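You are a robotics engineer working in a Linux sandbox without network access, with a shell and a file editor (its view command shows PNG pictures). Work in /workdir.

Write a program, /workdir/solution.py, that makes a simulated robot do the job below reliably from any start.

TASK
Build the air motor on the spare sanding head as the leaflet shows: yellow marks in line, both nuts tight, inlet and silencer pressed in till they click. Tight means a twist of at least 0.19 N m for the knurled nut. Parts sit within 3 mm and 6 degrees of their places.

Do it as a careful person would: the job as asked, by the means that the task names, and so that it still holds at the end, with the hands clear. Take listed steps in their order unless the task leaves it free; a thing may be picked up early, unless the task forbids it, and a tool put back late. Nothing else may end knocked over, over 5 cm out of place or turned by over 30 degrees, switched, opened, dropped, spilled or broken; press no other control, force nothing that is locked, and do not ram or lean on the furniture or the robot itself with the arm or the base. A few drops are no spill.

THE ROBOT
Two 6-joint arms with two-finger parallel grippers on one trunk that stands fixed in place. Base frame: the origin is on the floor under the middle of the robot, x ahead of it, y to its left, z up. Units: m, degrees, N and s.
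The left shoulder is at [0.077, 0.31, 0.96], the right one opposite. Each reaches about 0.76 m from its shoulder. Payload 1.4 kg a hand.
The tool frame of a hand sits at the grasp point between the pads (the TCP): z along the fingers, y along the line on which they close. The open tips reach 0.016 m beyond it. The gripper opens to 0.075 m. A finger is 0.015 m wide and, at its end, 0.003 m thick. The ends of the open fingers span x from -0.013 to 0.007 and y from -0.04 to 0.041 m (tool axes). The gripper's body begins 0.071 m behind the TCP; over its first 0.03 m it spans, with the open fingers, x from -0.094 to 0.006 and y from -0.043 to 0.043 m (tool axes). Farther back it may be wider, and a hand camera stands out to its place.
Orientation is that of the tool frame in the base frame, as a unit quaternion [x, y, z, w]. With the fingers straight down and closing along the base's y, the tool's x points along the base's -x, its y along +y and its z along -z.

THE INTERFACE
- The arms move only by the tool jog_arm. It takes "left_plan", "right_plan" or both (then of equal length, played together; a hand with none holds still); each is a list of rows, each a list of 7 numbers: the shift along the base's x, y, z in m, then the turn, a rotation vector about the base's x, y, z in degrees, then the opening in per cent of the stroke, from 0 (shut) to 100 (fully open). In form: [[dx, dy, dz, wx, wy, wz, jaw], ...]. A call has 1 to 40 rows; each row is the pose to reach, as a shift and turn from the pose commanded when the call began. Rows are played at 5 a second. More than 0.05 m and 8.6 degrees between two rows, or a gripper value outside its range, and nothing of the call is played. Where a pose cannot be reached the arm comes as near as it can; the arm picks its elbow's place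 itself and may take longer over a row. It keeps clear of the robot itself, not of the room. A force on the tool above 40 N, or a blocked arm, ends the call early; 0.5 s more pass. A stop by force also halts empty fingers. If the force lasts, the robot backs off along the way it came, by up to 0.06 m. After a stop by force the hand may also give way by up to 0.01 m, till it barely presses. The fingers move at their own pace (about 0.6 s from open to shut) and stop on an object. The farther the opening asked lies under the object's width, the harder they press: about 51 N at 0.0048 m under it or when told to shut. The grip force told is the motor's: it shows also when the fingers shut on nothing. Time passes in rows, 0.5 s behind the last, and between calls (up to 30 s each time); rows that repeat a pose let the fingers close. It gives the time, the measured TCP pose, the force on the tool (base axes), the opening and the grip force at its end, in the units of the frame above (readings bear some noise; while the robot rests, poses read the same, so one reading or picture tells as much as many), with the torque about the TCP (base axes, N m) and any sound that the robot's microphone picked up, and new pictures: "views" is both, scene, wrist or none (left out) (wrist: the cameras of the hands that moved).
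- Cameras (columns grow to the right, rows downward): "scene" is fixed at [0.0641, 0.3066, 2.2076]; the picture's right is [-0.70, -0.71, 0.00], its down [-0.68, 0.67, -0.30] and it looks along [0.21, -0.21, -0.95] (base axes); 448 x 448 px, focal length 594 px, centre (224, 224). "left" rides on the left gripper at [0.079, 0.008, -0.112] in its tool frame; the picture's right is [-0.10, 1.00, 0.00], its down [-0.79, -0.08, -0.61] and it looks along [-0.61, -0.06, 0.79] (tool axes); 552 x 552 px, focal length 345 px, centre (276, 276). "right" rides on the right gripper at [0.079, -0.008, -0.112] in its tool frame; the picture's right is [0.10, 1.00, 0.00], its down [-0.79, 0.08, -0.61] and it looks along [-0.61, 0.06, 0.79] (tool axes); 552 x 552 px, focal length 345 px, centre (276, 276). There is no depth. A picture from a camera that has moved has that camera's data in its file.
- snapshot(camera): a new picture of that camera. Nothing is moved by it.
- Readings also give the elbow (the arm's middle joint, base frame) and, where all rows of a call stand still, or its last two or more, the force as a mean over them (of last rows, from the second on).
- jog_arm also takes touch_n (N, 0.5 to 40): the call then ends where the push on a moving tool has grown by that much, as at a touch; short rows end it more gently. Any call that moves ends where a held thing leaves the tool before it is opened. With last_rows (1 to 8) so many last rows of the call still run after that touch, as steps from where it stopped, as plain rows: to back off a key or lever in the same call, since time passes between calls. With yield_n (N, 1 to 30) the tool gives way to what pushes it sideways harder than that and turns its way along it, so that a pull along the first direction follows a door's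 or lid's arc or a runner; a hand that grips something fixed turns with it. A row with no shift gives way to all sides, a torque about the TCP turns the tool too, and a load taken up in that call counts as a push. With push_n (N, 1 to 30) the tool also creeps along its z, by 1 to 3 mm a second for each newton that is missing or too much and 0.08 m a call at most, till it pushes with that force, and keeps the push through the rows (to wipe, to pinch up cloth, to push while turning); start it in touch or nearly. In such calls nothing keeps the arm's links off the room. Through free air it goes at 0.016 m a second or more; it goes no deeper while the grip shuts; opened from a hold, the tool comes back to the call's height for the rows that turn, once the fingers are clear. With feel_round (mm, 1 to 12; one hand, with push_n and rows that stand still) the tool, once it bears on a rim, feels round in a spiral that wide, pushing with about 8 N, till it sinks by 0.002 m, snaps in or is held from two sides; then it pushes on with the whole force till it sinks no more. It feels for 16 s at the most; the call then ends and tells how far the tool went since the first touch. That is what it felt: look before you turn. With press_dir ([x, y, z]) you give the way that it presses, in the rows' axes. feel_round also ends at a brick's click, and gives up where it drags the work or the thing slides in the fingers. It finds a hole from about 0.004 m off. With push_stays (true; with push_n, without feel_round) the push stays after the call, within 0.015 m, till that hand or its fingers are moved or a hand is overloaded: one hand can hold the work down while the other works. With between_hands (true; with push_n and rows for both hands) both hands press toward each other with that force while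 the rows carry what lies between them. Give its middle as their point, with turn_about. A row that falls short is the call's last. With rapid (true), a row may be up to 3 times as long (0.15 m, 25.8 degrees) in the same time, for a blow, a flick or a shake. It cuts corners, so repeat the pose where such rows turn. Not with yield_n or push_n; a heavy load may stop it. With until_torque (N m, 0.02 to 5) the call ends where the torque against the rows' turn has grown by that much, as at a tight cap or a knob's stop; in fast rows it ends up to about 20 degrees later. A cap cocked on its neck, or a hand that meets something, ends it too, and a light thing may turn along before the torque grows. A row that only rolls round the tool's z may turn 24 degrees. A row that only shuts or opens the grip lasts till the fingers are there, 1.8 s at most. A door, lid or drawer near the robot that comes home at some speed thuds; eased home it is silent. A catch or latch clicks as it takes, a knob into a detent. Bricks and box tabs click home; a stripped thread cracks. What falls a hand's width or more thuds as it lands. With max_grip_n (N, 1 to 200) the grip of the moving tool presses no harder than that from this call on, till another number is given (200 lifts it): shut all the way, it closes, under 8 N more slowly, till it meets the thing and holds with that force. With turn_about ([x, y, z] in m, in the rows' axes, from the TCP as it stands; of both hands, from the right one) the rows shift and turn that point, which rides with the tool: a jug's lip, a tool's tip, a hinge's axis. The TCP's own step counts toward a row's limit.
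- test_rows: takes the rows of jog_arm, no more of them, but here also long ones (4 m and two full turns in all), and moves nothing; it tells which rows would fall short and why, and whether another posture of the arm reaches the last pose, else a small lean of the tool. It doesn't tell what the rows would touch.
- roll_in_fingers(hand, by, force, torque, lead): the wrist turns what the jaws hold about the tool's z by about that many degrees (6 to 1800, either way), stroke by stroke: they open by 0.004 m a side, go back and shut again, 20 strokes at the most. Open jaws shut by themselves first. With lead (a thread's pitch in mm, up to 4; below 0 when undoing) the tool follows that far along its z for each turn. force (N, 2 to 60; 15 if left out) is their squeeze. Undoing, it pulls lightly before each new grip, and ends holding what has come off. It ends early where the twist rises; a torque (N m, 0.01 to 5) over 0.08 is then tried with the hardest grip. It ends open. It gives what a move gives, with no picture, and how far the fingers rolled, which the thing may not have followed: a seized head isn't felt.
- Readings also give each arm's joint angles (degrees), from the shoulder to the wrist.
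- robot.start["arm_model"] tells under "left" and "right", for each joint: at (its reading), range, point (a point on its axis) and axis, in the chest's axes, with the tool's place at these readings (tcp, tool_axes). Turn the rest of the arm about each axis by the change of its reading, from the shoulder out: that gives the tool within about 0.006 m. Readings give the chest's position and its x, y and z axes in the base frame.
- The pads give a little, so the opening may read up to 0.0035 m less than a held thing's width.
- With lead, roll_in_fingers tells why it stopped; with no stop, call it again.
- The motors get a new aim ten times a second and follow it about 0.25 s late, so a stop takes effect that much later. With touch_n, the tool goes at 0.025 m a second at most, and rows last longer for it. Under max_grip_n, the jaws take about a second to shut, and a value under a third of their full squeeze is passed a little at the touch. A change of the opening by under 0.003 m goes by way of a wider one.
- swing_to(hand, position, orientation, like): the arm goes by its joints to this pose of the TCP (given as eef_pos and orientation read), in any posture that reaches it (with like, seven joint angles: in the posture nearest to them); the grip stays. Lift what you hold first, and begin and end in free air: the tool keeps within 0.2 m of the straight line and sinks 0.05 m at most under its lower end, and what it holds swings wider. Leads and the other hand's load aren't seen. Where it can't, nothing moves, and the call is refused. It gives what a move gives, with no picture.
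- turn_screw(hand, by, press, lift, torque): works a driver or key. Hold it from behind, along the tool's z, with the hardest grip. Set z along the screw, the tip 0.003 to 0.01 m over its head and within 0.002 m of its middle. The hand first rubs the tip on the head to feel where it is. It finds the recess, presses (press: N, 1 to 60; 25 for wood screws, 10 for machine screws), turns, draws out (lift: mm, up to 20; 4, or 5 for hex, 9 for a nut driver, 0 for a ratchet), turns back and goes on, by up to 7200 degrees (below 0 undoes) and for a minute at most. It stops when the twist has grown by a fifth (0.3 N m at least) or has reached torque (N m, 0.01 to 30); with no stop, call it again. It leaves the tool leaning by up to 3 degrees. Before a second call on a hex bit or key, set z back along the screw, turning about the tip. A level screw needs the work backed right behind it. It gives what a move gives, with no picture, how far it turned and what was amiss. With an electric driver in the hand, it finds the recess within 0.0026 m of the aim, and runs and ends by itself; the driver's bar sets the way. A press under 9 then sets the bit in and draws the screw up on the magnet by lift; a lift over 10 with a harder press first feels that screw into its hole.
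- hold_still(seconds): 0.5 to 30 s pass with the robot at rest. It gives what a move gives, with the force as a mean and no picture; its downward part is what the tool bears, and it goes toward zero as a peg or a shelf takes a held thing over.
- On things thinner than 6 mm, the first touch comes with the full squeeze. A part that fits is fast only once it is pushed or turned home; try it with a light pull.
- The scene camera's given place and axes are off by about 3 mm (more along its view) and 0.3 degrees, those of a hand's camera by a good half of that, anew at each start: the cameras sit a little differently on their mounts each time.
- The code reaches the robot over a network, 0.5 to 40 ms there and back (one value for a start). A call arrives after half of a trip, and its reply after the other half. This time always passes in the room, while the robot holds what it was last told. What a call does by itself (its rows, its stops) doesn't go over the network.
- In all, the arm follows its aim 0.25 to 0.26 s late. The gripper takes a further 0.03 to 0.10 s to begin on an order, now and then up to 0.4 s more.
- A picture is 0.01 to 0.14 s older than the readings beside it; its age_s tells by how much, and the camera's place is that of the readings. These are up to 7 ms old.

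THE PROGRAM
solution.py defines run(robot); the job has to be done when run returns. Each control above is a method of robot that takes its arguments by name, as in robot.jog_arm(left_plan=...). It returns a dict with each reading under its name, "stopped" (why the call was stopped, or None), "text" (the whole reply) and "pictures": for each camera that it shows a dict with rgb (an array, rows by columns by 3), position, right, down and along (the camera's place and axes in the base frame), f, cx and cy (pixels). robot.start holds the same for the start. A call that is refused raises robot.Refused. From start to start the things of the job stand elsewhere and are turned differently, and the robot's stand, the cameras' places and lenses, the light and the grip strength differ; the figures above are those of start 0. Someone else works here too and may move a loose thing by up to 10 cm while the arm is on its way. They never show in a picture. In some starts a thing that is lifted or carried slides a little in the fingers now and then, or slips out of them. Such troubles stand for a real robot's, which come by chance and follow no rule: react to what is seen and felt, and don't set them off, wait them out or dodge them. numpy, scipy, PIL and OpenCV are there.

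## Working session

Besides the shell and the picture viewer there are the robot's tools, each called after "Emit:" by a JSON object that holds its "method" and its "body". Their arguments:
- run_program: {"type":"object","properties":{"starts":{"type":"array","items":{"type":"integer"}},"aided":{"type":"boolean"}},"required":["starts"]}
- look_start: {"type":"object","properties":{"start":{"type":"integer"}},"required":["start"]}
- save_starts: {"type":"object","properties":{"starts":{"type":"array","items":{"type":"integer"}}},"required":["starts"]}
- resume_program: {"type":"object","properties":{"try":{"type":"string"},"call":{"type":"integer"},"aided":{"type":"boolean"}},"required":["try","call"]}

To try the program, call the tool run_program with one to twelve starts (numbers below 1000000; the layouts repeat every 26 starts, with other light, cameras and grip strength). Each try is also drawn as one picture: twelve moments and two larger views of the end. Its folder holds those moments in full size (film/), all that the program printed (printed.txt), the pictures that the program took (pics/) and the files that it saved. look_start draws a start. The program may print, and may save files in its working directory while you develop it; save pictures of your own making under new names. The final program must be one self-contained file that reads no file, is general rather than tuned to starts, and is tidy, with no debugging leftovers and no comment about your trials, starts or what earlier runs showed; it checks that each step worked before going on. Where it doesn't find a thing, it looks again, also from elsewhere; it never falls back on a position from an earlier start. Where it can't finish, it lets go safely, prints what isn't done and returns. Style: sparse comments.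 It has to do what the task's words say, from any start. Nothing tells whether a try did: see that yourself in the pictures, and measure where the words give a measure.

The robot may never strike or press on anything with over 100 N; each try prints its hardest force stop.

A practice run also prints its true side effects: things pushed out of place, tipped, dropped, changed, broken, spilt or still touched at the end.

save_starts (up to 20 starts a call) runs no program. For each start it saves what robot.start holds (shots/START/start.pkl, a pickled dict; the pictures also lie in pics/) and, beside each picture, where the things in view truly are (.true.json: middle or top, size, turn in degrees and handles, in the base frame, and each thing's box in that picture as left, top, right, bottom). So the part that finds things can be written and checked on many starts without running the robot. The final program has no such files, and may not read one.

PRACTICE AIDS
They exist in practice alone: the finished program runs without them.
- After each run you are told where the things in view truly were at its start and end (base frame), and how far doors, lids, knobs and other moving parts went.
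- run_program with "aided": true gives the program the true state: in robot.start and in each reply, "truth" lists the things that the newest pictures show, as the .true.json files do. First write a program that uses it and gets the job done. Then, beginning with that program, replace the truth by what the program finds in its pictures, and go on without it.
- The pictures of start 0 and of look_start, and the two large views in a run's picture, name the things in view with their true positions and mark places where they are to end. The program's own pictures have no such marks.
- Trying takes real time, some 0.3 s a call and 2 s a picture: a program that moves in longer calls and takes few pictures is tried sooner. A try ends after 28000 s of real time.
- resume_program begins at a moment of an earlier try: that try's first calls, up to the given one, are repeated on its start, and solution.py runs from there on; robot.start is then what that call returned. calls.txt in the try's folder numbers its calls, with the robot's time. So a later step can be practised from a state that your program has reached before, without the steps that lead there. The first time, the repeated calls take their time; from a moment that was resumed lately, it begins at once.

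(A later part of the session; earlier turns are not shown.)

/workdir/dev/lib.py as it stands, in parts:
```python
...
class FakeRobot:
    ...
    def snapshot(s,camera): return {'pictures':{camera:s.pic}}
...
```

View /workdir/view/a.png

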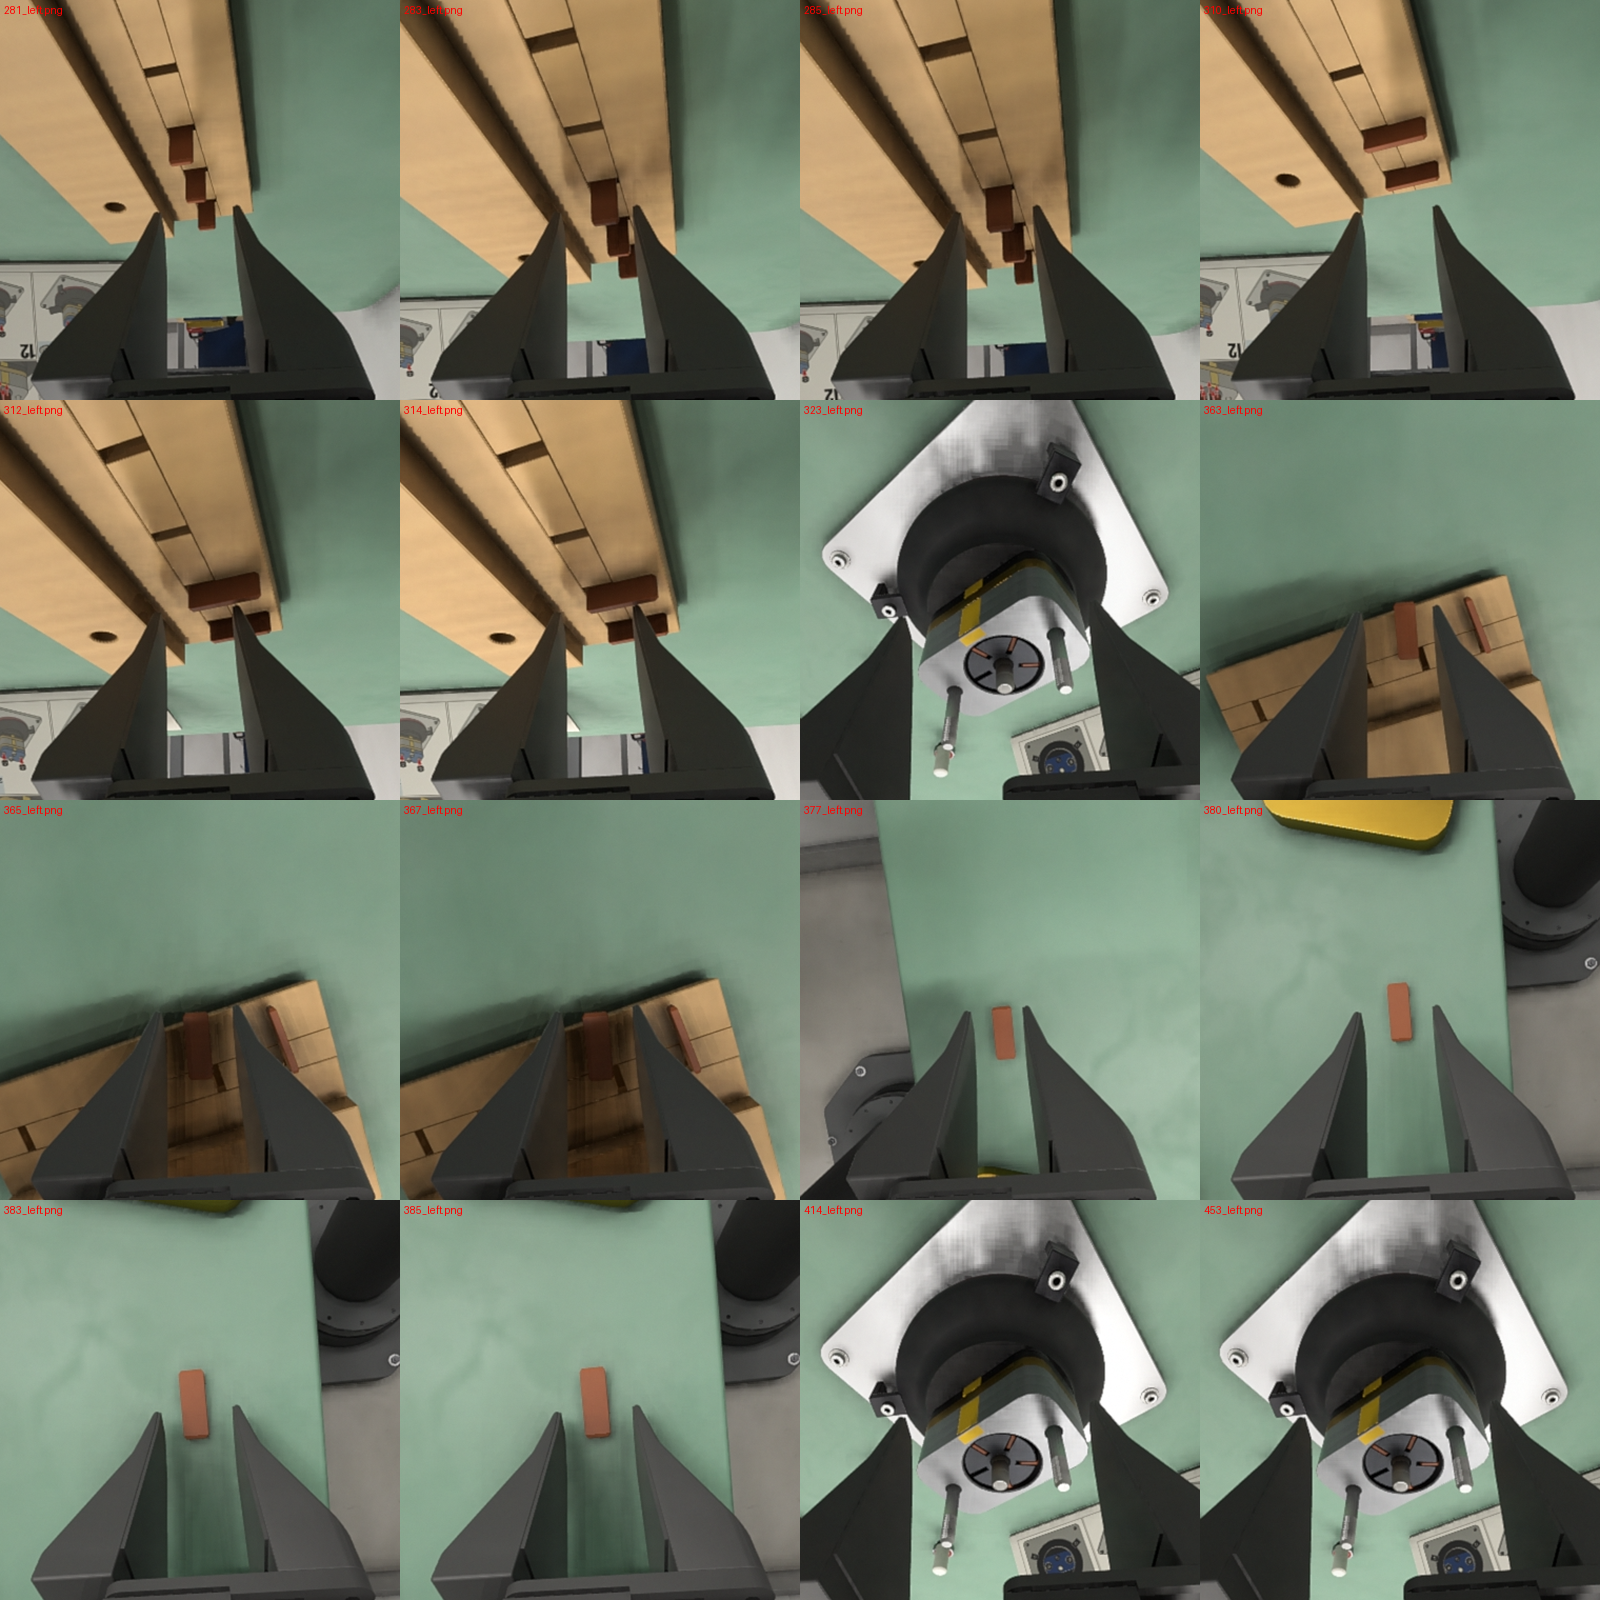

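```bash
cd /workdir; awk '$1>255 && $1<300' runs/045_start180/calls.txt | awk '{printf "%s:%s:%s ", $1,$2,substr($4,1,2)} END{print ""}' | fold -w 220; cat src/e_arm.py
```

```text
256:460.8:jo 257:460.8:sn 258:460.9:sn 259:463.3:jo 260:471.1:jo 261:471.1:sn 262:471.2:sn 263:476.9:jo 264:477.0:sn 265:477.1:sn 266:478.9:jo 267:479.8:jo 268:481.5:jo 269:481.6:sn 270:481.6:sn 271:482.0:sn 272:482.1:sn
 273:487.7:jo 274:487.8:sn 275:490.3:jo 276:490.4:sn 277:492.6:jo 278:492.6:sn 279:494.8:jo 280:496.6:jo 281:497.7:jo 282:499.2:jo 283:502.2:jo 284:504.4:jo 285:507.5:jo 286:511.1:jo 287:511.1:sn 288:514.3:jo 289:515.9:j
o 290:515.9:sn 291:517.5:jo 292:517.5:sn 293:519.0:jo 294:519.0:sn 295:520.8:jo 296:520.8:sn 297:523.0:jo 298:523.0:sn 299:524.6:jo 
# ---------------------------------------------------------------- arms

# How far a command can lead a joint before friction yields: unloaded, and more for each N m.
FRICTION = np.array([0.32, 0.28, 0.3, 0.83, 0.85, 0.95]) * DEG
LOAD_FRICTION = np.array([0.133, 0.133, 0.133, 0.25, 0.25, 0.25]) * DEG
SAG = np.array([0, 0.029, 0.025, 0.1, 0.5, 0]) * DEG
FLEX = np.array([0.02, 0.02, 0.03, 0.35, 0.5, 0.35]) * DEG
JOINT_LAG = np.array([0.17, 0.1, 0.05, 0.1, 0.15, 0.18]) * DEG
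JOINT_STIFFNESS = np.array([80.0, 80.0, 80.0, 10.0, 10.0, 10.0])
# With the elbow straighter than this, the arm is slow to come to rest.
STEADY_ELBOW = 53 * DEG
HOME_LEVERS = jacobian("left", np.array([0, 0, 90, 90, 0, 0]) * DEG)[:3]

# An arm's errors: joint offsets, flex per N m, shift and tilt of its base, shift and turn of its camera.
USUAL_ERRORS = np.r_[np.array([0, 0.1, -0.3, 0.5, 0, 0, 0, 0.04, 0.12, 0.35, 1.4, 0]) * DEG,
                     0, 0, 0, 0, -0.7 * DEG, np.zeros(6)]
ERROR_SPREAD = np.r_[np.array([0.5, 0.25, 0.4, 3.5, 2, 3.5, 0, 0.01, 0.02, 0.08, 0.35, 0]) * DEG,
                     2.5 * MM, 2.5 * MM, MM, 0.35 * DEG, 0.3 * DEG, np.full(3, 1.6 * MM), np.full(3, 0.13 * DEG)]


class Arm:
    """One arm, driven in true joint angles: its reading errors and its friction are made up for."""

    def __init__(self, robot, hand):
        self.robot, self.hand, self.other, self.heard = robot, hand, None, []
        self.set_errors(np.zeros(len(USUAL_ERRORS)))
        self.sightings, self.seen_mount = [], None
        self.way, self.trim = np.zeros(6), np.zeros(3)
        self.force, self.force_point = np.zeros(3), np.zeros(3)
        self.opening, self.held, self.in_hand, self.berth = FULL_OPENING, None, None, 0.0
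        self.note(robot.start)
        self.command = self.reading.copy()

    def set_errors(self, x):
        self.errors, e = x, USUAL_ERRORS + ERROR_SPREAD * x
        self.offset, self.flex = e[:6], e[6:12]
        stand = shift(*arm_base(self.hand))
        self.base = nudged(stand, np.r_[e[12:15] - HOME_LEVERS @ self.offset, e[15:17], 0]) @ inv(stand)
        self.into_base = inv(self.base)
        self.low = np.maximum(JOINT_LOW, COMMAND_LOW + self.offset + 2 * DEG)
        self.high = np.minimum(JOINT_HIGH, COMMAND_HIGH + self.offset - 2 * DEG)
        self.mount = nudged(CAMERA_MOUNT[self.hand], e[17:])

    def forward(self, q):
        return self.base @ forward(self.hand, q)

    def inverse(self, T):
        return inverse(self.hand, self.into_base @ T)

    def margin(self, q):
        return np.minimum(q - self.low, self.high - q).min()

    def reach(self, T):
        """Joint angles that put the fingertips where T has them; the tool leans if it has to."""
        tip = apply(T, FINGERTIP)
        across = unit(np.cross(UP, tip - arm_base(self.hand)))
        tried = []
        for lean in sorted(np.arange(-45, 30, 1.5), key=abs):
            tried.append(self.inverse(turned_about(T, tip, across * lean * DEG)))
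            if self.margin(tried[-1]) > -DEG:
                break
        return np.clip(max(tried, key=self.margin), self.low - DEG, self.high + DEG)

    def call(self, control, **arguments):
        try:
            reply = control(**arguments)
        except self.robot.Refused as refusal:
            raise Failure(f"the robot refused a move: {refusal}") from refusal
        self.note(reply)
        self.other.note(reply)
        self.heard += [line for line in reply["text"].splitlines() if line.startswith("heard")]

    def note(self, reply):
        """Takes in a reply; the joint readings are sharpened with the finer position reading."""
        self.reply = reply
        side, j = SIDE[self.hand], np.array(reply[self.hand + "_joint angles"]) * DEG
        q = np.array([-side * j[0], j[1], j[3], j[4], side * (j[5] - np.pi / 2), side * j[6]])
        J = jacobian(self.hand, q)[:3]
        miss = np.array(reply[self.hand + "_eef_pos"]) - forward(self.hand, q)[:3, 3]
        self.reading = q + J.T @ np.linalg.solve(J @ J.T + 0.015 * np.eye(3), miss)
        self.width = reply[self.hand + "_width"]

    def error(self, q):
        return self.offset + self.flex * gravity_torque(self.hand, q) - FLEX * self.effort(q)

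    def effort(self, q):
        """The joint torques that exert the wanted force."""
        if not self.force.any():
            return np.zeros(6)
        return self.force @ jacobian(self.hand, q, apply(forward(self.hand, q), self.force_point))[:3]

    def bias(self, q):
        """How far the command must lie from the joints to make up for sag and to exert the wanted force."""
        return self.effort(q) / JOINT_STIFFNESS - SAG * gravity_torque(self.hand, q)

    def band(self, q):
        return FRICTION + LOAD_FRICTION * np.abs(gravity_torque(self.hand, q) - self.effort(q))

    @property
    def strain(self):
        """What the motors pull with beyond that bias, in units of their friction."""
        q = self.reading + self.offset
        return (self.command - self.bias(q) - self.reading) / self.band(q)

    @property
    def motor(self):
        """The readings less the play by which each link trails its motor."""
        return self.reading - JOINT_LAG * np.clip(self.strain, -1, 1)

    @property
    def q(self):
        return self.motor + self.error(self.reading + self.offset)

    @property
    def tool(self):
        return self.forward(self.q)

    def swing(self, q):
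        self.command = q - self.error(q)
        T = forward(self.hand, self.command)
        self.call(self.robot.swing_to, hand=self.hand, position=T[:3, 3].tolist(),
                  orientation=Rotation.from_matrix(T[:3, :3]).as_quat().tolist())

    def pin_command(self):
        """After a stop the commanded pose is not known; this sets it to where the arm is."""
        self.way[:] = 0
        try:
            self.swing(self.reading + self.error(self.reading + self.offset))
        except Failure:
            self.command = self.reading.copy()

    def play(self, commands, openings=None, **options):
        """Plays joint commands as rows. Returns False if the robot stopped on the way."""
        openings = [self.opening] * len(commands) if openings is None else openings
        steps, last, begin = [], self.command, self.reading
        for command, opening in zip(commands, openings):
            command = np.clip(command, COMMAND_LOW, COMMAND_HIGH)
            steps += [(step, opening) for step in self.joint_path(last, command, 0.047, 8.2 * DEG)]
            last = command
        for first in range(0, len(steps), 40):
            part, origin, rows = steps[first:first + 40], forward(self.hand, self.command), []
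            for command, opening in part:
                d = gap(forward(self.hand, command), origin)
                rows.append([*d[:3].tolist(), *(d[3:] / DEG).tolist(), float(np.clip(100 * opening / FULL_OPENING, 0, 100))])
            before = self.reading  #D
            self.call(self.robot.jog_arm, **{self.hand + "_plan": rows}, **options)
            trace(self, before, part, options)  #D
            self.command, self.opening = part[-1]
            if self.reply["stopped"] or "out of reach" in self.reply["text"]:
                log('STOP', self.reply["stopped"], [l for l in self.reply["text"].split("\n") if "reach" in l], level=0)  #D
                slipped = self.held if "left the tool" in (self.reply["stopped"] or "") else None
                crowded = "meet the other arm" in self.reply["text"]
                self.pin_command()
                self.other.pin_command()
                if slipped:
                    self.held = None
                    raise Lost(f"the {slipped.kind} slipped out of the fingers")
                if crowded:
                    self.berth = self.other.berth = min(self.berth + 0.015, 0.03)
                    raise Failure("the arms came too close to each other")
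                return False
        if self.reading[2] < STEADY_ELBOW - 6 * DEG and np.abs(self.reading - begin).max() > DEG:
            self.call(self.robot.hold_still, seconds=1.5)
        return True

    def commands_for(self, path):
        """Commands that lead each joint by its friction, so that the arm itself runs along the path."""
        commands, last = [], self.q
        for q in path:
            self.way = np.clip(self.way + (q - last) / (0.12 * DEG), -1, 1)
            commands.append(self.resting_command(q) + self.way * (self.band(q) + JOINT_LAG))
            last = q
        return commands

    def follow(self, path, ease=False, **options):
        """Runs along the postures. With ease, the motors let off at the end and friction holds the arm."""
        begin, commands = self.q, self.commands_for(path)
        first_way = np.clip((path[0] - begin) / (0.12 * DEG), -1, 1)
        taut = self.reading + self.bias(begin) + 0.8 * first_way * self.band(begin)
        slack = commands[-1] - self.way * (self.band(path[-1]) + JOINT_LAG) * [0.3, 1, 1, 1, 1, 1]
        return self.play([taut] + commands + commands[-1:] + [slack] * ease, **options)

    def go(self, goal, step=0.012, **options):
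        return self.follow(self.line_path(self.tool, goal, step), **options)

    def land(self, goal, rise=14 * MM):
        """Comes down on the goal with every joint on the move, which leaves the least to friction.

        What it misses by is allowed for at the next landing.
        """
        aim = shift(*self.trim) @ goal
        tip, q = apply(aim, FINGERTIP), self.reach(aim)
        out = unit((tip - arm_base(self.hand)) * [1, 1, 0])
        twists = [DEG * (2 * (out - UP) + lean * np.cross(UP, out)) for lean in (0, -1.5, 1.5, -3, 3)]
        high = max((shift(z=14 * MM) @ turned_about(aim, tip, twist) for twist in twists),
                   key=lambda T: min(np.abs(self.reach(T) - q)[1:4].min(), 1.5 * DEG))
        stops = [self.tool] + [shift(z=rise - 14 * MM) @ high] * int(rise > 18 * MM) + [high]
        path = [step for a, b in zip(stops, stops[1:]) for step in self.line_path(a, b, 0.012)]
        self.follow(path + self.line_path(high, aim, 4.9 * MM), ease=True)
        miss = apply(goal, FINGERTIP) - apply(self.tool, FINGERTIP)
        self.trim = np.clip(self.trim + 0.65 * np.clip(miss, -4 * MM, 4 * MM), -6 * MM, 6 * MM)
        log('   land', ((self.q - q) / DEG).round(2), (-miss / MM).round(1), 'q3', round(self.q[2] / DEG), level=2)  #D

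    def grip(self, opening, squeeze=200):
        self.play([self.command] * 2, [opening] * 2, max_grip_n=squeeze)

    def shake(self):
        """Rocks the joints just beyond their friction, so that a part that binds can find its way."""
        centre = self.command - self.way * (self.band(self.q) + JOINT_LAG) * [1, 0, 1, 1, 1, 1]
        reach = self.band(self.q) * [1.2, 0, 0.9, 1.5, 1.5, 1.5]
        self.play([centre + reach * np.cos(k * np.pi / 3 + np.array([0, 0, 1.6, 1.6, 0, 3])) for k in range(12)] + [centre])
        self.way *= [0, 1, 0, 0, 0, 0]

    def rub(self, goal, radius, push, way=1, roundness=1.0):
        """Comes down on the goal and circles round it under a light push, so that a part finds its hole.

        With less roundness the circles get narrower along the line on which the fingers close.
        """
        commands, weight = self.commands_for(self.line_path(self.tool, goal, 2 * MM)), self.force
        self.force = weight - push * UP
        radii = radius * np.interp(np.arange(32), (0, 20, 28, 31), (0.3, 1, 0.6, 0))
        spiral = radii * np.exp(0.9j * way * np.arange(32) + 1j * radius / MM)
        across = unit(goal[:3, 1] * [1, 1, 0])
        moves = np.outer(spiral.real, np.cross(across, UP)) + np.outer(roundness * spiral.imag, across)
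        commands += self.commands_for([self.reach(shift(*move) @ goal) for move in moves])
        self.way[:] = 0
        self.play(commands[:1] + commands + [self.resting_command(self.reach(goal))])
        self.force = weight

    def resting_command(self, q):
        return q - self.error(q) + self.bias(q)

    def relax(self):
        self.way[:] = 0
        self.play([self.reading + self.bias(self.q)])

    def joint_path(self, start, goal, step=0.04, turn_step=7.5 * DEG):
        count = 1
        while True:
            path = [start + (goal - start) * i / count for i in range(count + 1)]
            poses = [forward(self.hand, q) for q in path]
            gaps = np.array([gap(a, b) for a, b in zip(poses[1:], poses)])
            excess = max(norm(gaps[:, :3]).max() / step, norm(gaps[:, 3:]).max() / turn_step)
            if excess <= 1:
                return path[1:]
            count = max(count + 1, int(count * excess))

    def line_path(self, start, goal, step):
        d = gap(goal, start)
        count = 1 + int(max(norm(d[:3]) / step, norm(d[3:]) / (6 * DEG)))
        return [self.reach(nudged(start, d * (i + 1) / count)) for i in range(count)]

    def view(self):
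        view = View(self.robot.snapshot(camera=self.hand)["pictures"][self.hand], self.tool @ self.mount, self.mount, self.width)
        view.arm, view.motor, view.opening = self, self.motor, self.width
        return view

    def camera_at(self, motor):
        return self.forward(motor + self.error(motor + self.offset)) @ self.mount

    def find_fingers(self, views):
        """Places the camera on the hand by the outline of the open fingers, dark in all the views."""
        view = views[0]
        picture = dict(rgb=np.max([v.rgb for v in views], axis=0), f=view.focal, cx=view.centre[0] + 0.5, cy=view.centre[1] + 0.5)
        view = View(picture, self.mount, self.mount, FULL_OPENING)
        view.hand = None
        start = search([view], FINGER_OUTLINE, np.eye(4), 4 * MM, 0.4 * MM)[0]
        fit = Fit([view], FINGER_OUTLINE, np.eye(4), spread(2, 2, 0, 0), start=start)
        if fit.support > 0.8:
            self.seen_mount = inv(fit.pose) @ self.mount

    def calibrate(self, head, head_spread):
        """Fits the arm's errors to its sightings of the head. Returns the head's pose."""
        weights = []
        for motor, _, covariance in self.sightings:
            J = jacobian(self.hand, motor, head[:3, 3])
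            weights.append(np.linalg.cholesky(np.linalg.inv(2 * covariance + (0.06 * DEG) ** 2 * J @ J.T)).T)

        def misses(x):
            self.set_errors(x[6:])
            place = nudged(head, head_spread @ x[:6])
            rows = [w @ gap(self.camera_at(motor) @ seen, place) for w, (motor, seen, _) in zip(weights, self.sightings)]
            if self.seen_mount is not None:
                rows.append(np.r_[(self.mount @ inv(self.seen_mount))[:3, 3] / (0.15 * MM), 0, 0, 0])
            return np.array(rows)

        x = np.r_[np.zeros(6), self.errors]
        for tolerance in (100, 20, 6, 6):
            r = misses(x)
            trust = 1 / np.sqrt(1 + (norm(r)[:, None] / tolerance) ** 2)
            J = np.array([((misses(x + 1e-4 * e) - r) * trust).ravel() / 1e-4 for e in np.eye(len(x))])
            x = x - np.linalg.solve(J @ J.T + np.eye(len(x)), J @ (r * trust).ravel() + x)
        self.set_errors(x[6:])
        return nudged(head, head_spread @ x[:6])

    def twist(self, point):
        """The torque on the tool about the upright line through the point."""
        force, torque = (np.array(self.reply[self.hand + name]) for name in ("_force", "_ft_torque"))
        return (torque + np.cross(self.tool[:3, 3] - point, force))[2]
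```

```bash
cd /workdir; awk '$1>238 && $1<258' runs/045_start180/calls.txt | awk '{printf "%s:%s:%s ", $1,$2,substr($4,1,2)} END{print ""}' | fold -w 220
cat > solution.py <<'E'
def run(robot):
    print(robot.start["text"])
    for cam in ("left","scene"):
        r = robot.snapshot(camera=cam)
        print([t for t in r.get("truth", []) if "vane" in str(t)])
E
```

```text
239:430.3:jo 240:431.4:jo 241:433.1:jo 242:433.2:sn 243:433.3:sn 244:433.7:sn 245:433.8:sn 246:439.7:jo 247:439.7:sn 248:442.3:jo 249:442.3:sn 250:444.3:jo 251:444.3:sn 252:446.1:jo 253:448.1:jo 254:450.4:jo 255:458.4:jo
 256:460.8:jo 257:460.8:sn 
```

Emit:
{"method": "resume_program", "body": {"try": "045_start180", "call": 253, "aided": true}}

```text
start 180: the program ran to its end; ended at 448 s after 2 calls; force stops 0; side effects: am vane2 is still touched; picture: runs/046_start180/film.png
truly, at the start (base frame, m): ball bearing middle [0.333, 0.343, 0.744], turned -176.0 degrees; ball bearing middle [0.639, -0.104, 0.744], turned 47.0 degrees; motor shaft middle [0.572, 0.429, 0.781], turned -84.0 degrees; end plate middle [0.32, 0.209, 0.745], turned -16.0 degrees; end plate middle [0.311, 0.027, 0.745], turned -76.0 degrees; rotor middle [0.478, 0.565, 0.755], turned 74.0 degrees; motor cylinder middle [0.548, 0.32, 0.755], turned 27.0 degrees; vane middle [0.463, 0.466, 0.761], turned -84.0 degrees; vane middle [0.495, 0.469, 0.761], turned -84.0 degrees; vane middle [0.527, 0.473, 0.761], turned -84.0 degrees; vane middle [0.559, 0.476, 0.761], turned -84.0 degrees; vane middle [0.591, 0.48, 0.761], turned -84.0 degrees; motor cover middle [0.352, -0.177, 0.754], turned 174.0 degrees; washer middle [0.457, -0.215, 0.757], turned -90.0 degrees; washer middle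 [0.457, -0.259, 0.757], turned -90.0 degrees; knurled nut middle [0.5, -0.054, 0.749], turned -129.0 degrees
truly, at the end (base frame, m): ball bearing middle [0.639, -0.104, 0.744], turned 47.0 degrees; motor shaft middle [0.491, 0.099, 0.833], turned -109.0 degrees; end plate middle [0.32, 0.209, 0.745], turned -16.0 degrees; end plate middle [0.49, 0.098, 0.815], turned 90.0 degrees; rotor middle [0.491, 0.099, 0.835], turned -156.0 degrees; motor cylinder middle [0.49, 0.098, 0.835], turned -90.0 degrees; vane middle [0.526, 0.469, 0.8], turned -90.0 degrees; vane middle [0.554, 0.482, 0.761], turned -83.0 degrees; vane middle [0.586, 0.485, 0.761], turned -82.0 degrees; motor cover middle [0.352, -0.177, 0.754], turned 174.0 degrees; washer middle [0.457, -0.259, 0.757], turned -90.0 degrees; knurled nut middle [0.5, -0.054, 0.749], turned -129.0 degrees; knurled nut middle [0.517, -0.217, 0.757], turned -86.0 degrees; air inlet middle [0.597, -0.302, 0.762], turned -55.0 degrees; silencer middle [0.623, -0.088, 0.764], turned -147.0 degrees; vane block middle [0.526, 0.447, 0.754], turned -84.0 degrees
time_s: 448.1
left_eef_pos: [0.525, 0.469, 0.8191]
left_orientation: [0.007, 0.971, -0.02, 0.239]
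left_force: [1.1, -1.3, -2.4]
left_ft_torque: [0.06, -0.03, -0.04]
left_width: 0.0094
left_finger_force: 34.4
left_joint angles: [-22.4, 42.7, 0.0, 84.5, 27.9, 77.5, -20.5]
left_elbow: [0.2445, 0.3753, 1.1531]
right_eef_pos: [0.3766, -0.0694, 0.8964]
right_orientation: [-0.347, 0.901, 0.113, 0.233]
right_force: [0.7, 0.5, -0.3]
right_ft_torque: [0.0, 0.05, 0.03]
right_width: 0.0748
right_finger_force: 0.1
right_joint angles: [34.1, 12.4, 0.0, 112.5, 25.7, 83.6, -6.4]
right_elbow: [0.1246, -0.255, 1.215]
left joints allow a turn about the tool's z of: [100.0, -140.0]
chest position: [-0.0, 0.0, 0.96]
chest axes: [[1.0, 0.0, 0.0], [0.0, 1.0, 0.0], [0.0, 0.0, 1.0]]
[{'name': 'vane', 'centre': [0.527, 0.47, 0.8], 'size': [0.011, 0.003, 0.03], 'yaw': -90.0, 'tilt': 1, 'foot_top_z': [0.786, 0.815]}, {'name': 'vane', 'centre': [0.554, 0.482, 0.761], 'size': [0.011, 0.003, 0.03], 'yaw': -83.0, 'tilt': 90, 'foot_top_z': [0.756, 0.767]}, {'name': 'vane', 'centre': [0.586, 0.485, 0.761], 'size': [0.011, 0.003, 0.03], 'yaw': -82.0, 'tilt': 90, 'foot_top_z': [0.756, 0.767]}]
[{'name': 'vane', 'centre': [0.526, 0.469, 0.8], 'size': [0.011, 0.003, 0.03], 'yaw': -90.0, 'tilt': 1, 'foot_top_z': [0.786, 0.815]}, {'name': 'vane', 'centre': [0.554, 0.482, 0.761], 'size': [0.011, 0.003, 0.03], 'yaw': -83.0, 'tilt': 90, 'foot_top_z': [0.756, 0.767]}, {'name': 'vane', 'centre': [0.586, 0.485, 0.761], 'size': [0.011, 0.003, 0.03], 'yaw': -82.0, 'tilt': 90, 'foot_top_z': [0.756, 0.767]}]
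```

Emit:
{"method": "resume_program", "body": {"try": "045_start180", "call": 252, "aided": true}}

```text
start 180: the program ran to its end; ended at 446 s after 2 calls; force stops 0; side effects: am vane2 is still touched; picture: runs/047_start180/film.png
truly, at the start (base frame, m): ball bearing middle [0.333, 0.343, 0.744], turned -176.0 degrees; ball bearing middle [0.639, -0.104, 0.744], turned 47.0 degrees; motor shaft middle [0.572, 0.429, 0.781], turned -84.0 degrees; end plate middle [0.32, 0.209, 0.745], turned -16.0 degrees; end plate middle [0.311, 0.027, 0.745], turned -76.0 degrees; rotor middle [0.478, 0.565, 0.755], turned 74.0 degrees; motor cylinder middle [0.548, 0.32, 0.755], turned 27.0 degrees; vane middle [0.463, 0.466, 0.761], turned -84.0 degrees; vane middle [0.495, 0.469, 0.761], turned -84.0 degrees; vane middle [0.527, 0.473, 0.761], turned -84.0 degrees; vane middle [0.559, 0.476, 0.761], turned -84.0 degrees; vane middle [0.591, 0.48, 0.761], turned -84.0 degrees; motor cover middle [0.352, -0.177, 0.754], turned 174.0 degrees; washer middle [0.457, -0.215, 0.757], turned -90.0 degrees; washer middle [0.457, -0.259, 0.757], turned -90.0 degrees; knurled nut middle [0.5, -0.054, 0.749], turned -129.0 degrees
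truly, at the end (base frame, m): ball bearing middle [0.639, -0.104, 0.744], turned 47.0 degrees; motor shaft middle [0.491, 0.099, 0.833], turned -109.0 degrees; end plate middle [0.32, 0.209, 0.745], turned -16.0 degrees; end plate middle [0.49, 0.098, 0.815], turned 90.0 degrees; rotor middle [0.491, 0.099, 0.835], turned -156.0 degrees; motor cylinder middle [0.49, 0.098, 0.835], turned -90.0 degrees; vane middle [0.527, 0.471, 0.761], turned -90.0 degrees; vane middle [0.558, 0.476, 0.761], turned -84.0 degrees; motor cover middle [0.352, -0.177, 0.754], turned 174.0 degrees; washer middle [0.457, -0.259, 0.757], turned -90.0 degrees; knurled nut middle [0.5, -0.054, 0.749], turned -129.0 degrees; knurled nut middle [0.517, -0.217, 0.757], turned -86.0 degrees; air inlet middle [0.597, -0.302, 0.762], turned -55.0 degrees; silencer middle [0.623, -0.088, 0.764], turned -147.0 degrees; vane block middle [0.529, 0.45, 0.754], turned -84.0 degrees; parts board middle [0.525, -0.237, 0.75], turned -90.0 degrees
time_s: 446.1
left_eef_pos: [0.5248, 0.4708, 0.7788]
left_orientation: [0.013, 0.971, -0.016, 0.238]
left_force: [0.3, -1.9, -0.2]
left_mean force: [-0.85, -0.94, -0.25]
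left_ft_torque: [-0.02, -0.03, 0.02]
left_width: 0.0096
left_finger_force: 34.0
left_joint angles: [-22.4, 46.8, 0.0, 87.2, 21.0, 77.8, -21.2]
left_elbow: [0.2571, 0.3789, 1.1415]
right_eef_pos: [0.3767, -0.0694, 0.8963]
right_orientation: [-0.347, 0.901, 0.113, 0.233]
right_force: [1.3, 0.8, 0.7]
right_mean force: [0.84, 0.44, 0.24]
right_ft_torque: [0.01, -0.01, 0.05]
right_width: 0.0747
right_finger_force: 0.0
right_joint angles: [34.1, 12.4, 0.0, 112.5, 25.7, 83.6, -6.4]
right_elbow: [0.1253, -0.258, 1.2188]
left joints allow a turn about the tool's z of: [90.0, -140.0]
chest position: [-0.0, 0.0, 0.96]
chest axes: [[1.0, 0.0, 0.0], [0.0, 1.0, 0.0], [0.0, 0.0, 1.0]]
[{'name': 'vane', 'centre': [0.527, 0.471, 0.761], 'size': [0.011, 0.003, 0.03], 'yaw': -90.0, 'tilt': 1, 'foot_top_z': [0.746, 0.776]}, {'name': 'vane', 'centre': [0.558, 0.476, 0.761], 'size': [0.011, 0.003, 0.03], 'yaw': -84.0, 'tilt': 0, 'foot_top_z': [0.746, 0.776]}]
[{'name': 'vane', 'centre': [0.527, 0.471, 0.761], 'size': [0.011, 0.003, 0.03], 'yaw': -90.0, 'tilt': 1, 'foot_top_z': [0.746, 0.776]}, {'name': 'vane', 'centre': [0.558, 0.476, 0.761], 'size': [0.011, 0.003, 0.03], 'yaw': -84.0, 'tilt': 0, 'foot_top_z': [0.746, 0.776]}, {'name': 'vane block', 'centre': [0.529, 0.45, 0.754], 'size': [0.1, 0.17, 0.028], 'yaw': -84.0, 'tilt': 0, 'foot_top_z': [0.74, 0.768]}]
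```

```bash
cd /workdir; cp dev/final_045.py.txt solution.py; cat src/i_locate.py; cat src/g_room.py
```

```text
# ---------------------------------------------------------------- placing known things in pictures

def best_fit(fits):
    return max(fits, key=lambda fit: fit.merit)


def fit_resting(views, part, radius, in_holder=False):
    """A part that rests near its last known pose, on the table or in a holder whose pose is known."""
    wide, angular = radius > 8 * MM, part.kind not in ROUND or toppled(part.pose) % 180 > 0
    if in_holder:
        start = search(views, part.shape, part.pose, 4 * MM, 0.4 * MM)[0]
        return best_fit(Fit(views, part.shape, part.pose, spread(1.5, 0.2, 2, 4 * angular), start=T) for T in (start, part.pose))
    found = [search(views, part.shape, nudged(part.pose, [0, 0, z * MM, 0, 0, a * DEG]), radius, max(0.5 * MM, radius / 16))
             for z in ((-4, 0, 4) if wide else (0,)) for a in ((-4, 0, 4) if wide and angular else (0,))]
    starts = [T for T, _ in sorted(found, key=lambda f: -f[1])[:3]] + [part.pose]
    freedom = spread(radius / MM / 2, 2.5 if wide else 1.5, 0.5, 4 * angular)
    fit = best_fit(Fit(views, part.shape, part.pose, freedom, (4, 3, 2, 1.5), start) for start in starts)
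    if wide and fit.support < 0.62 and part.kind in ("bearing", "plate", "cylinder", "cover") and not awry(part):
        leaning = fit_leaning(views, part, radius)
        return leaning if leaning.support > max(fit.support + 0.12, 0.6) else fit
    return fit


def fit_leaning(views, part, radius):
    """A flat part that has come to lie with one side up on something else."""
    fits, level = [], upright(part.pose)
    for tilt, way in itertools.product((7, 15, 24), np.arange(8) * np.pi / 4):
        turned = turned_about(level, level[:3, 3], tilt * DEG * rot_z(way)[:3, 0])
        guess = search(views, part.shape, shift(*part.middle[:2], TABLE_Z) @ resting(part.shape, turned), radius, radius / 12)[0]
        fits.append(Fit(views, part.shape, guess, spread(4, 3, 6, 4), (6, 4, 3, 2, 1.5)))
    return best_fit(fits)


def fit_held(views, shape, own, in_hand, loose):
    """A part between the fingers of the hand that took the own view; if loose, it may have slid and swung in them."""
    guess, R = own.tool @ in_hand, own.tool[:3, :3]
    lever = guess[:3, 3] - apply(own.tool, FINGERTIP * 0.8)
    axes = np.block([[R * MM, np.cross(R.T, lever).T * DEG], [np.zeros((3, 3)), R * DEG]])
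    flat = shape.height < 3 * MM
    if flat:
        axes[:3] = np.hstack([rot_z(yaw_of(own.tool @ rot_z(np.pi / 2)) + np.pi / 2)[:3, :3] * [1.5, 1, 0.6] * MM, np.zeros((3, 3))])
    if flat or not loose:
        fit = Fit(views, shape, guess, axes * [0.8, 0.5, 0.8, 1, 2, 1], (3, 2, 1.5))
    else:
        freedom = axes * [3, 0.8, 3, 1.5, 4, 1.5]
        fit = Fit(views, shape, guess, freedom, (5, 4, 3, 2, 1.5))
        sight = unit(fit.pose[:3, 3] - own.camera[:3, 3])
        fit = best_fit([fit] + [Fit(views, shape, guess, freedom, start=shift(*(d * MM * sight)) @ fit.pose) for d in (-8, -4, 4, 8)])
    slides = (0,) if flat else (-4, 0, 4)
    for swings, doubtful, convincing in (((-13, 0, 13), 0.65, 0), ((-55, -41, -27, 27, 41, 55), 0.55, 0.58)):
        if loose and fit.support < doubtful:
            freedom = axes * [3 - 2 * flat, 0.8, 3 - 2 * flat, 1.5, 0.7 * max(swings), 1.5]
            fits = [Fit(views, shape, guess, freedom, (5, 3, 2, 1.5), nudged(guess, axes @ [x, 0, z, 0, a, 0]))
                    for x, z, a in itertools.product(slides, slides, swings)]
            fit = best_fit([fit] + [other for other in fits if other.support > convincing])
    return fit


def fit_seated(views, part, seat, highest):
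    """A part somewhere on the upright line over its seat."""
    if not GRIPS[part.kind].symmetry:
        seat = seat @ rot_z(yaw_of(inv(seat) @ part.pose))
    heights = np.arange(0, highest + 2 * MM, 1.5 * MM)
    scores = [edge_scores(views, part.shape, shift(z=z) @ seat, np.zeros((1, 4)))[0] for z in heights]
    heights = {0.0, *heights[np.argsort(scores)[-3:]]}
    fit = best_fit(Fit(views, part.shape, shift(z=z) @ seat, spread(0.7, 1.5, 1.5, 3)) for z in heights)
    if part.kind == "bearing" and fit.support < 0.75:
        cocked = [shift(z=z * MM) @ seat @ rot_z(a * DEG) @ rot_x(14 * DEG) for z in (3, 6, 9) for a in range(0, 360, 60)]
        fit = best_fit([fit] + [Fit(views, part.shape, T, spread(1.5, 2, 6, 0)) for T in cocked])
    return fit


def place_camera(view, head):
    """Corrects a view's camera by the head in it."""
    arm, fits = view.arm, []
    J = jacobian(arm.hand, arm.q, apply(arm.into_base, head[:3, 3]))
    for reach, slack in ((4, 0.8), (10, 3)):
        marks, start = screw_marks(view, head, 4), head
        if len(marks) < 2 or fits:
            start = search([view], HEAD, head, reach * MM, reach / 10 * MM)[0]
            marks = screw_marks(view, start, 3)
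        freedom = np.hstack([J * 0.12 * DEG, slack * spread(1, 1, 0.06, 0.06)])
        fits.append(Fit([view], HEAD, head, freedom, (5, 3, 2, 1.5), start, marks))
        if fits[-1].support > 0.7:
            break
    fit = max(fits, key=lambda fit: fit.support + 0.05 * (fit is fits[0]))
    log('   camera', arm.hand[0], (gap(fit.pose @ shift(z=.12), head @ shift(z=.12)) / U).round(1), round(fit.support, 2), fit.count, len(marks), level=2)  #D
    if fit.support > 0.4:
        view.camera = head @ inv(fit.pose) @ view.camera


def refit_mate(views, mate):
    """Corrects the pose of a part on the motor that has some play."""
    if mate.kind == "rotor":
        found = sorted((search(views, ROTOR_TOP, mate.pose @ rot_z(a * DEG), 3 * MM, 0.5 * MM) for a in range(-32, 33, 8)), key=lambda f: -f[1])
        fit = best_fit(Fit(views, ROTOR_TOP, mate.pose, spread(1.2, 0.3, 0.3, 15), (3, 2, 1.5), T) for T, _ in found[:3])
    else:
        fit = Fit(views, mate.shape, mate.pose, spread(0.5, 0.3, 2 if mate.kind == "shaft" else 0.3, 1), (3, 2, 1.5))
    log('  mate', (gap(fit.pose, mate.pose) / U).round(1), round(fit.support, 2), fit.count, level=2)  #D
    if fit.support > 0.45 and fit.count > 20:
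        mate.pose = fit.pose


def slots_of(rotor):
    return [upright(rotor.pose) @ rot_z(72 * k * DEG) for k in range(5)]


def brown_shares(views, rotor, expected):
    """How brown (0 to 1) the rotor's top is along each slot and between the slots; where it is hardly seen, as expected."""
    turns = [slot @ rot_z(a * DEG) for slot in slots_of(rotor) for a in (-4, 0, 4, 26, 36, 46)]
    points = np.array([apply(T, box(np.arange(12.5, 19), (0,), (29.8,))) for T in turns])
    total, weights = 0.1 * np.column_stack([expected, np.zeros(5)]), 0.1
    for view in views:
        seen = view.shows(points.reshape(-1, 3)).reshape(points.shape[:2])
        tones = sample(view.tones, view.project(points))
        warmth = (2 * np.log(tones[..., 0] / tones[..., 1]) * seen).sum(1) / np.maximum(seen.sum(1), 1)
        if seen.mean() > 0.3:
            brown = np.clip((warmth - np.percentile(warmth[seen.any(1)], 30)) / 0.3, 0, 1) * seen.any(1)
            sight = view.camera[:3, 3] - points.mean((0, 1))
            weight = (0.2 * sight[2] / norm(sight) ** 2) ** 2 * seen.reshape(5, 2, -1).mean(2) ** 2
            total, weights = total + weight * brown.reshape(5, 2, 3).max(2), weights + weight
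    return (total / weights).T
# ---------------------------------------------------------------- keeping clear of things

# Balls round the hand's motor and camera, and coarser ones round its fingers: x, y, z and radius in the tool frame.
HAND_BALLS = np.array([[-44, 0, -115, 32], [-44, 0, -142, 32], [-44, 0, -170, 36], [15, 0, -135, 16], [45, 4, -135, 16],
                       [87, 8, -123, 31]]) * MM
FINGER_BALLS = np.array([[-3, 2, 4, 15], [-18, 8, -28, 28], [-20, 10, -70, 36], [-68, 10, -68, 36]]) * MM
# The beam that carries the arms, with the margin that the robot keeps from it: front, half width, bottom and top.
BEAM = 0.168, 0.445, 0.77, 0.882


class Thing:
    def __init__(self, kind, T, shape=None, built=False):
        self.kind, self.pose, self.shape, self.built = kind, T, shape or SHAPES[kind], built

    @property
    def middle(self):
        return apply(self.pose, self.shape.height / 2 * UP)

    @property
    def cloud(self):
        return apply(self.pose, self.shape.cloud)

    @property
    def guard(self):
        """The cloud, made wider for a fitting that stands free, as a touch would tip it over."""
        wide = 1.6 if self.kind in FITTINGS and not self.built and not toppled(self.pose) else 1
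        return apply(self.pose, self.shape.cloud * [wide, wide, 1])


def arm_balls(arm, q):
    """The tool's pose, and the centres and radii of balls that cover the arm from the palm back."""
    points, axes, T = chain(arm.hand, q)
    _, shoulder, elbow, wrist, knuckle, _ = points
    centres = np.vstack([apply(T, HAND_BALLS[:, :3] * [1, SIDE[arm.hand], 1]), knuckle + 0.03 * axes[4], knuckle + 0.062 * axes[4],
                         wrist + 0.05 * axes[4], wrist + np.outer([0, 0.2, 0.4, 0.6, 0.8, 1], elbow - wrist), (elbow + shoulder) / 2])
    return arm.base @ T, apply(arm.base, centres), np.r_[HAND_BALLS[:, 3], 0.036, 0.04, 0.03, np.full(7, 0.045)]


def finger_balls(T, opening):
    centres = FINGER_BALLS[:, :3] + [0, opening / 2, 0]
    return apply(T, np.vstack([centres, centres * [1, -1, 1]])), np.tile(FINGER_BALLS[:, 3], 2)


def room_from_beam(T, hand):
    x, y, z = apply(T, np.vstack([hand.corners, HAND_BALLS[:, :3]])).T
    outside = np.column_stack([x - BEAM[0], np.abs(y) - BEAM[1], np.maximum(BEAM[2] - z, z - BEAM[3])])
    radii = np.r_[np.zeros(len(hand.corners)), np.minimum(HAND_BALLS[:, 3], 0.022)]
    return (norm(np.maximum(outside, 0)) + np.minimum(outside.max(1), 0) - radii).min()


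class Space:
    """What one arm must keep clear of. Clearances are ratios: 1 is just enough for comfort, 0 is a touch."""

    def __init__(self, arm, things, walls, other_postures):
        self.arm, self.walls, other = arm, walls, arm.other
        self.cloud = np.vstack([thing.guard for thing in things])
        self.tree = cKDTree(self.cloud, balanced_tree=False)
        self.focus, self.nearby = np.zeros(3), None
        self.other_centres, self.other_radii = np.zeros((1, 3)), np.zeros(1)
        for q in other_postures:
            T, centres, radii = arm_balls(other, q)
            fingers, finger_radii = finger_balls(T, max(other.opening, other.width))
            self.other_centres = np.vstack([self.other_centres, centres, fingers])
            self.other_radii = np.r_[self.other_radii, np.r_[radii, finger_radii] + arm.berth]

    def near(self, point):
        if norm(point - self.focus) > 0.03:
            self.focus, self.nearby = point, self.cloud[self.tree.query_ball_point(point, 0.19)]
        return self.nearby

    def clearance(self, q, opening, footing=False):
        """With footing, what lies lower than the fingertips may be as close to them as it likes."""
        T, centres, radii = arm_balls(self.arm, q)
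        hand = hand_shape(opening)
        corners = apply(T, hand.corners)
        room = min((centres[:, 2] - radii).min(), corners[hand.corners[:, 2] < 0, 2].min() + 4 * MM) - TABLE_Z
        if room < 0:
            return room / (9 * MM)
        room = min(room, (self.tree.query(centres, distance_upper_bound=0.09)[0] - radii).min())
        fingers, finger_radii = finger_balls(T, opening)
        own = np.vstack([centres[:8], fingers])
        room = min(room, norm(own[:, None] - [arm_base(self.arm.hand), centres[-1]]).min() - 0.1)
        if own[:, 0].min() < 0.27:
            room = min(room, room_from_beam(forward(self.arm.hand, q - self.arm.offset), hand))
        centres, radii = np.vstack([centres, fingers]), np.r_[radii, finger_radii]
        room = min(room, (centres[:, :2] @ self.walls[:, :2].T + self.walls[:, 2] - radii[:, None]).min(),
                   (norm(centres[:, None] - self.other_centres) - radii[:, None] - self.other_radii).min() - 18 * MM)
        ratio = min(room / (9 * MM), 4.0)
        if ratio < 0:
            return ratio
        points = self.near(T[:3, 3])
        local = (points - T[:3, 3]) @ T[:3, :3]
        close = (np.abs(local - [-0.044, 0, -0.042]) < [0.07, 0.045 + max(opening / 2, 0.02), 0.08]).all(1)
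        if footing:
            close &= (points[:, 2] > corners[hand.corners[:, 2] > 0, 2].min() - 0.2 * MM) | (local[:, 2] < -0.02)
        local = local[close]
        if len(local):
            ratio = min(ratio, (hand.distance(local) / (1.2 * MM + 0.035 * norm(local - FINGERTIP))).min())
        return ratio

    def comfort(self, T, opening):
        """How good a tool pose is for working in, by reach and clearance; 0 or less is impossible."""
        q = self.arm.inverse(T)
        margin = self.arm.margin(q) / DEG
        if margin < 0:
            return -1.0
        clear = self.clearance(q, opening, footing=True)
        steady = np.interp(q[2] / DEG, (35, 50, 62, 75), (0.45, 0.62, 0.88, 1))
        sight = apply(T, np.linspace(0.7 * FINGERTIP, self.arm.mount[:3, 3], 20)[3:-2])
        steady *= np.interp(self.tree.query(sight, distance_upper_bound=0.012)[0].min(), (4 * MM, 9 * MM), (0.7, 1))
        return steady * min(clear, 0.7 + margin / 6, 2.0) * (1 - 0.15 * np.exp(-margin / 12) - 0.1 * np.exp(-max(clear, 0) / 2))

    def grounded(self, T, opening):
        """Whether a fingertip is close over something that it can feel for."""
        corners = hand_shape(opening).corners
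        tips = apply(T, corners[corners[:, 2] > 0])
        return min(tips[:, 2].min() - TABLE_Z, self.tree.query(tips)[0].min()) < 6.5 * MM

    def passage(self, q, opening):
        """The clearance on the move, which takes in the fingertips and what they hold."""
        T = self.arm.forward(q)
        points = apply(T, FINGERTIP + np.outer([-0.5, 0.5], [0, opening, 0]))
        if self.arm.held:
            points = np.vstack([points, apply(T @ self.arm.in_hand, self.arm.held.shape.cloud[::7])])
        room = min(self.tree.query(points, distance_upper_bound=0.04)[0].min(), points[:, 2].min() - TABLE_Z)
        return min(room / (9 * MM), self.clearance(q, opening))

    def route(self, start, goal, opening, leeway):
        """Postures that lead from start to goal, lifted as far as needed; leeway is the clearance that may be given up."""
        def raised(q, by):
            return self.arm.reach(shift(z=by) @ self.arm.forward(q)) if by > 0 else q

        def free(q):
            tip = self.arm.forward(q)[:3, 3]
            need = min(2.5 - given_up, *(0.7 * min(c, 2.5) - 0.3 - given_up / 3 + norm((tip - end) / [0.02, 0.02, 0.08]) for c, end in ends))
            return self.passage(q, opening) >= need

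        def passable(a, b):
            return all(map(free, self.arm.joint_path(a, b, 0.012)))

        ends = [(self.passage(q, opening), self.arm.forward(q)[:3, 3]) for q in (start, goal)]
        heights = np.array([end[2] for _, end in ends])
        for given_up in np.arange(0, leeway + 0.1, 0.75):
            for level in (0, heights.max(), heights.max() + 0.04, max(heights.max() + 0.06, 0.97)):
                stops = [start, raised(start, level - heights[0]), raised(goal, level - heights[1]), goal] if level else [start, goal]
                if all(map(passable, stops, stops[1:])):
                    return stops
            stops = self.wander(start, goal, free)
            for k, stop in enumerate(stops):
                del stops[k + 1:next((n for n in range(len(stops) - 1, k + 1, -1) if passable(stop, stops[n])), 0)]
            if stops:
                return stops
        raise Failure(f"no free way for the {self.arm.hand} arm")

    def wander(self, start, goal, free):
        """Grows two trees of postures, from start and goal, till they meet. Returns the way through them, if any."""
        arm, chance = self.arm, np.random.default_rng(0)
        trees, corners = ([[start]], [[goal]]), np.array([start, goal, posture(arm, *REST)])
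        for round_ in range(300):
            aim = chance.dirichlet((0.6, 0.6, 0.4)) @ corners + chance.normal([0, -10, 0, 0, 0, 0], [10, 12, 16, 20, 15, 20]) * DEG
            aim, branches = np.clip(aim, np.maximum(arm.low, corners.min(0) - [1, 1, 0.1, 1, 1, 1]), arm.high), {}
            for side in (round_ % 2, 1 - round_ % 2):
                branch = min(trees[side], key=lambda b: norm((b[-1] - aim) * [4, 4, 3, 2, 1.5, 1]))
                steps = arm.joint_path(branch[-1], aim, 0.012)
                taken = list(itertools.takewhile(free, steps))
                branches[side] = branch + (taken[-1:] if len(taken) == len(steps) else taken[-3:-2])
                trees[side].append(branches[side])
                aim = branches[side][-1]
            if len(taken) == len(steps):
                return branches[0] + branches[1][-2::-1]
        return []


def screens(view, subject, things):
    """The shapes and poses of the things that may hide the subject in a view."""
    eye = view.camera[:3, 3]
    line = eye + np.linspace(0.1, 1, 20)[:, None] * (subject.middle - eye)
    return [(t.shape, t.pose) for t in things if t is not subject and t.kind != "leaflet"
            and norm(line - t.middle).min() < t.shape.reach + t.shape.height / 2 + subject.shape.reach + 0.02]
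```

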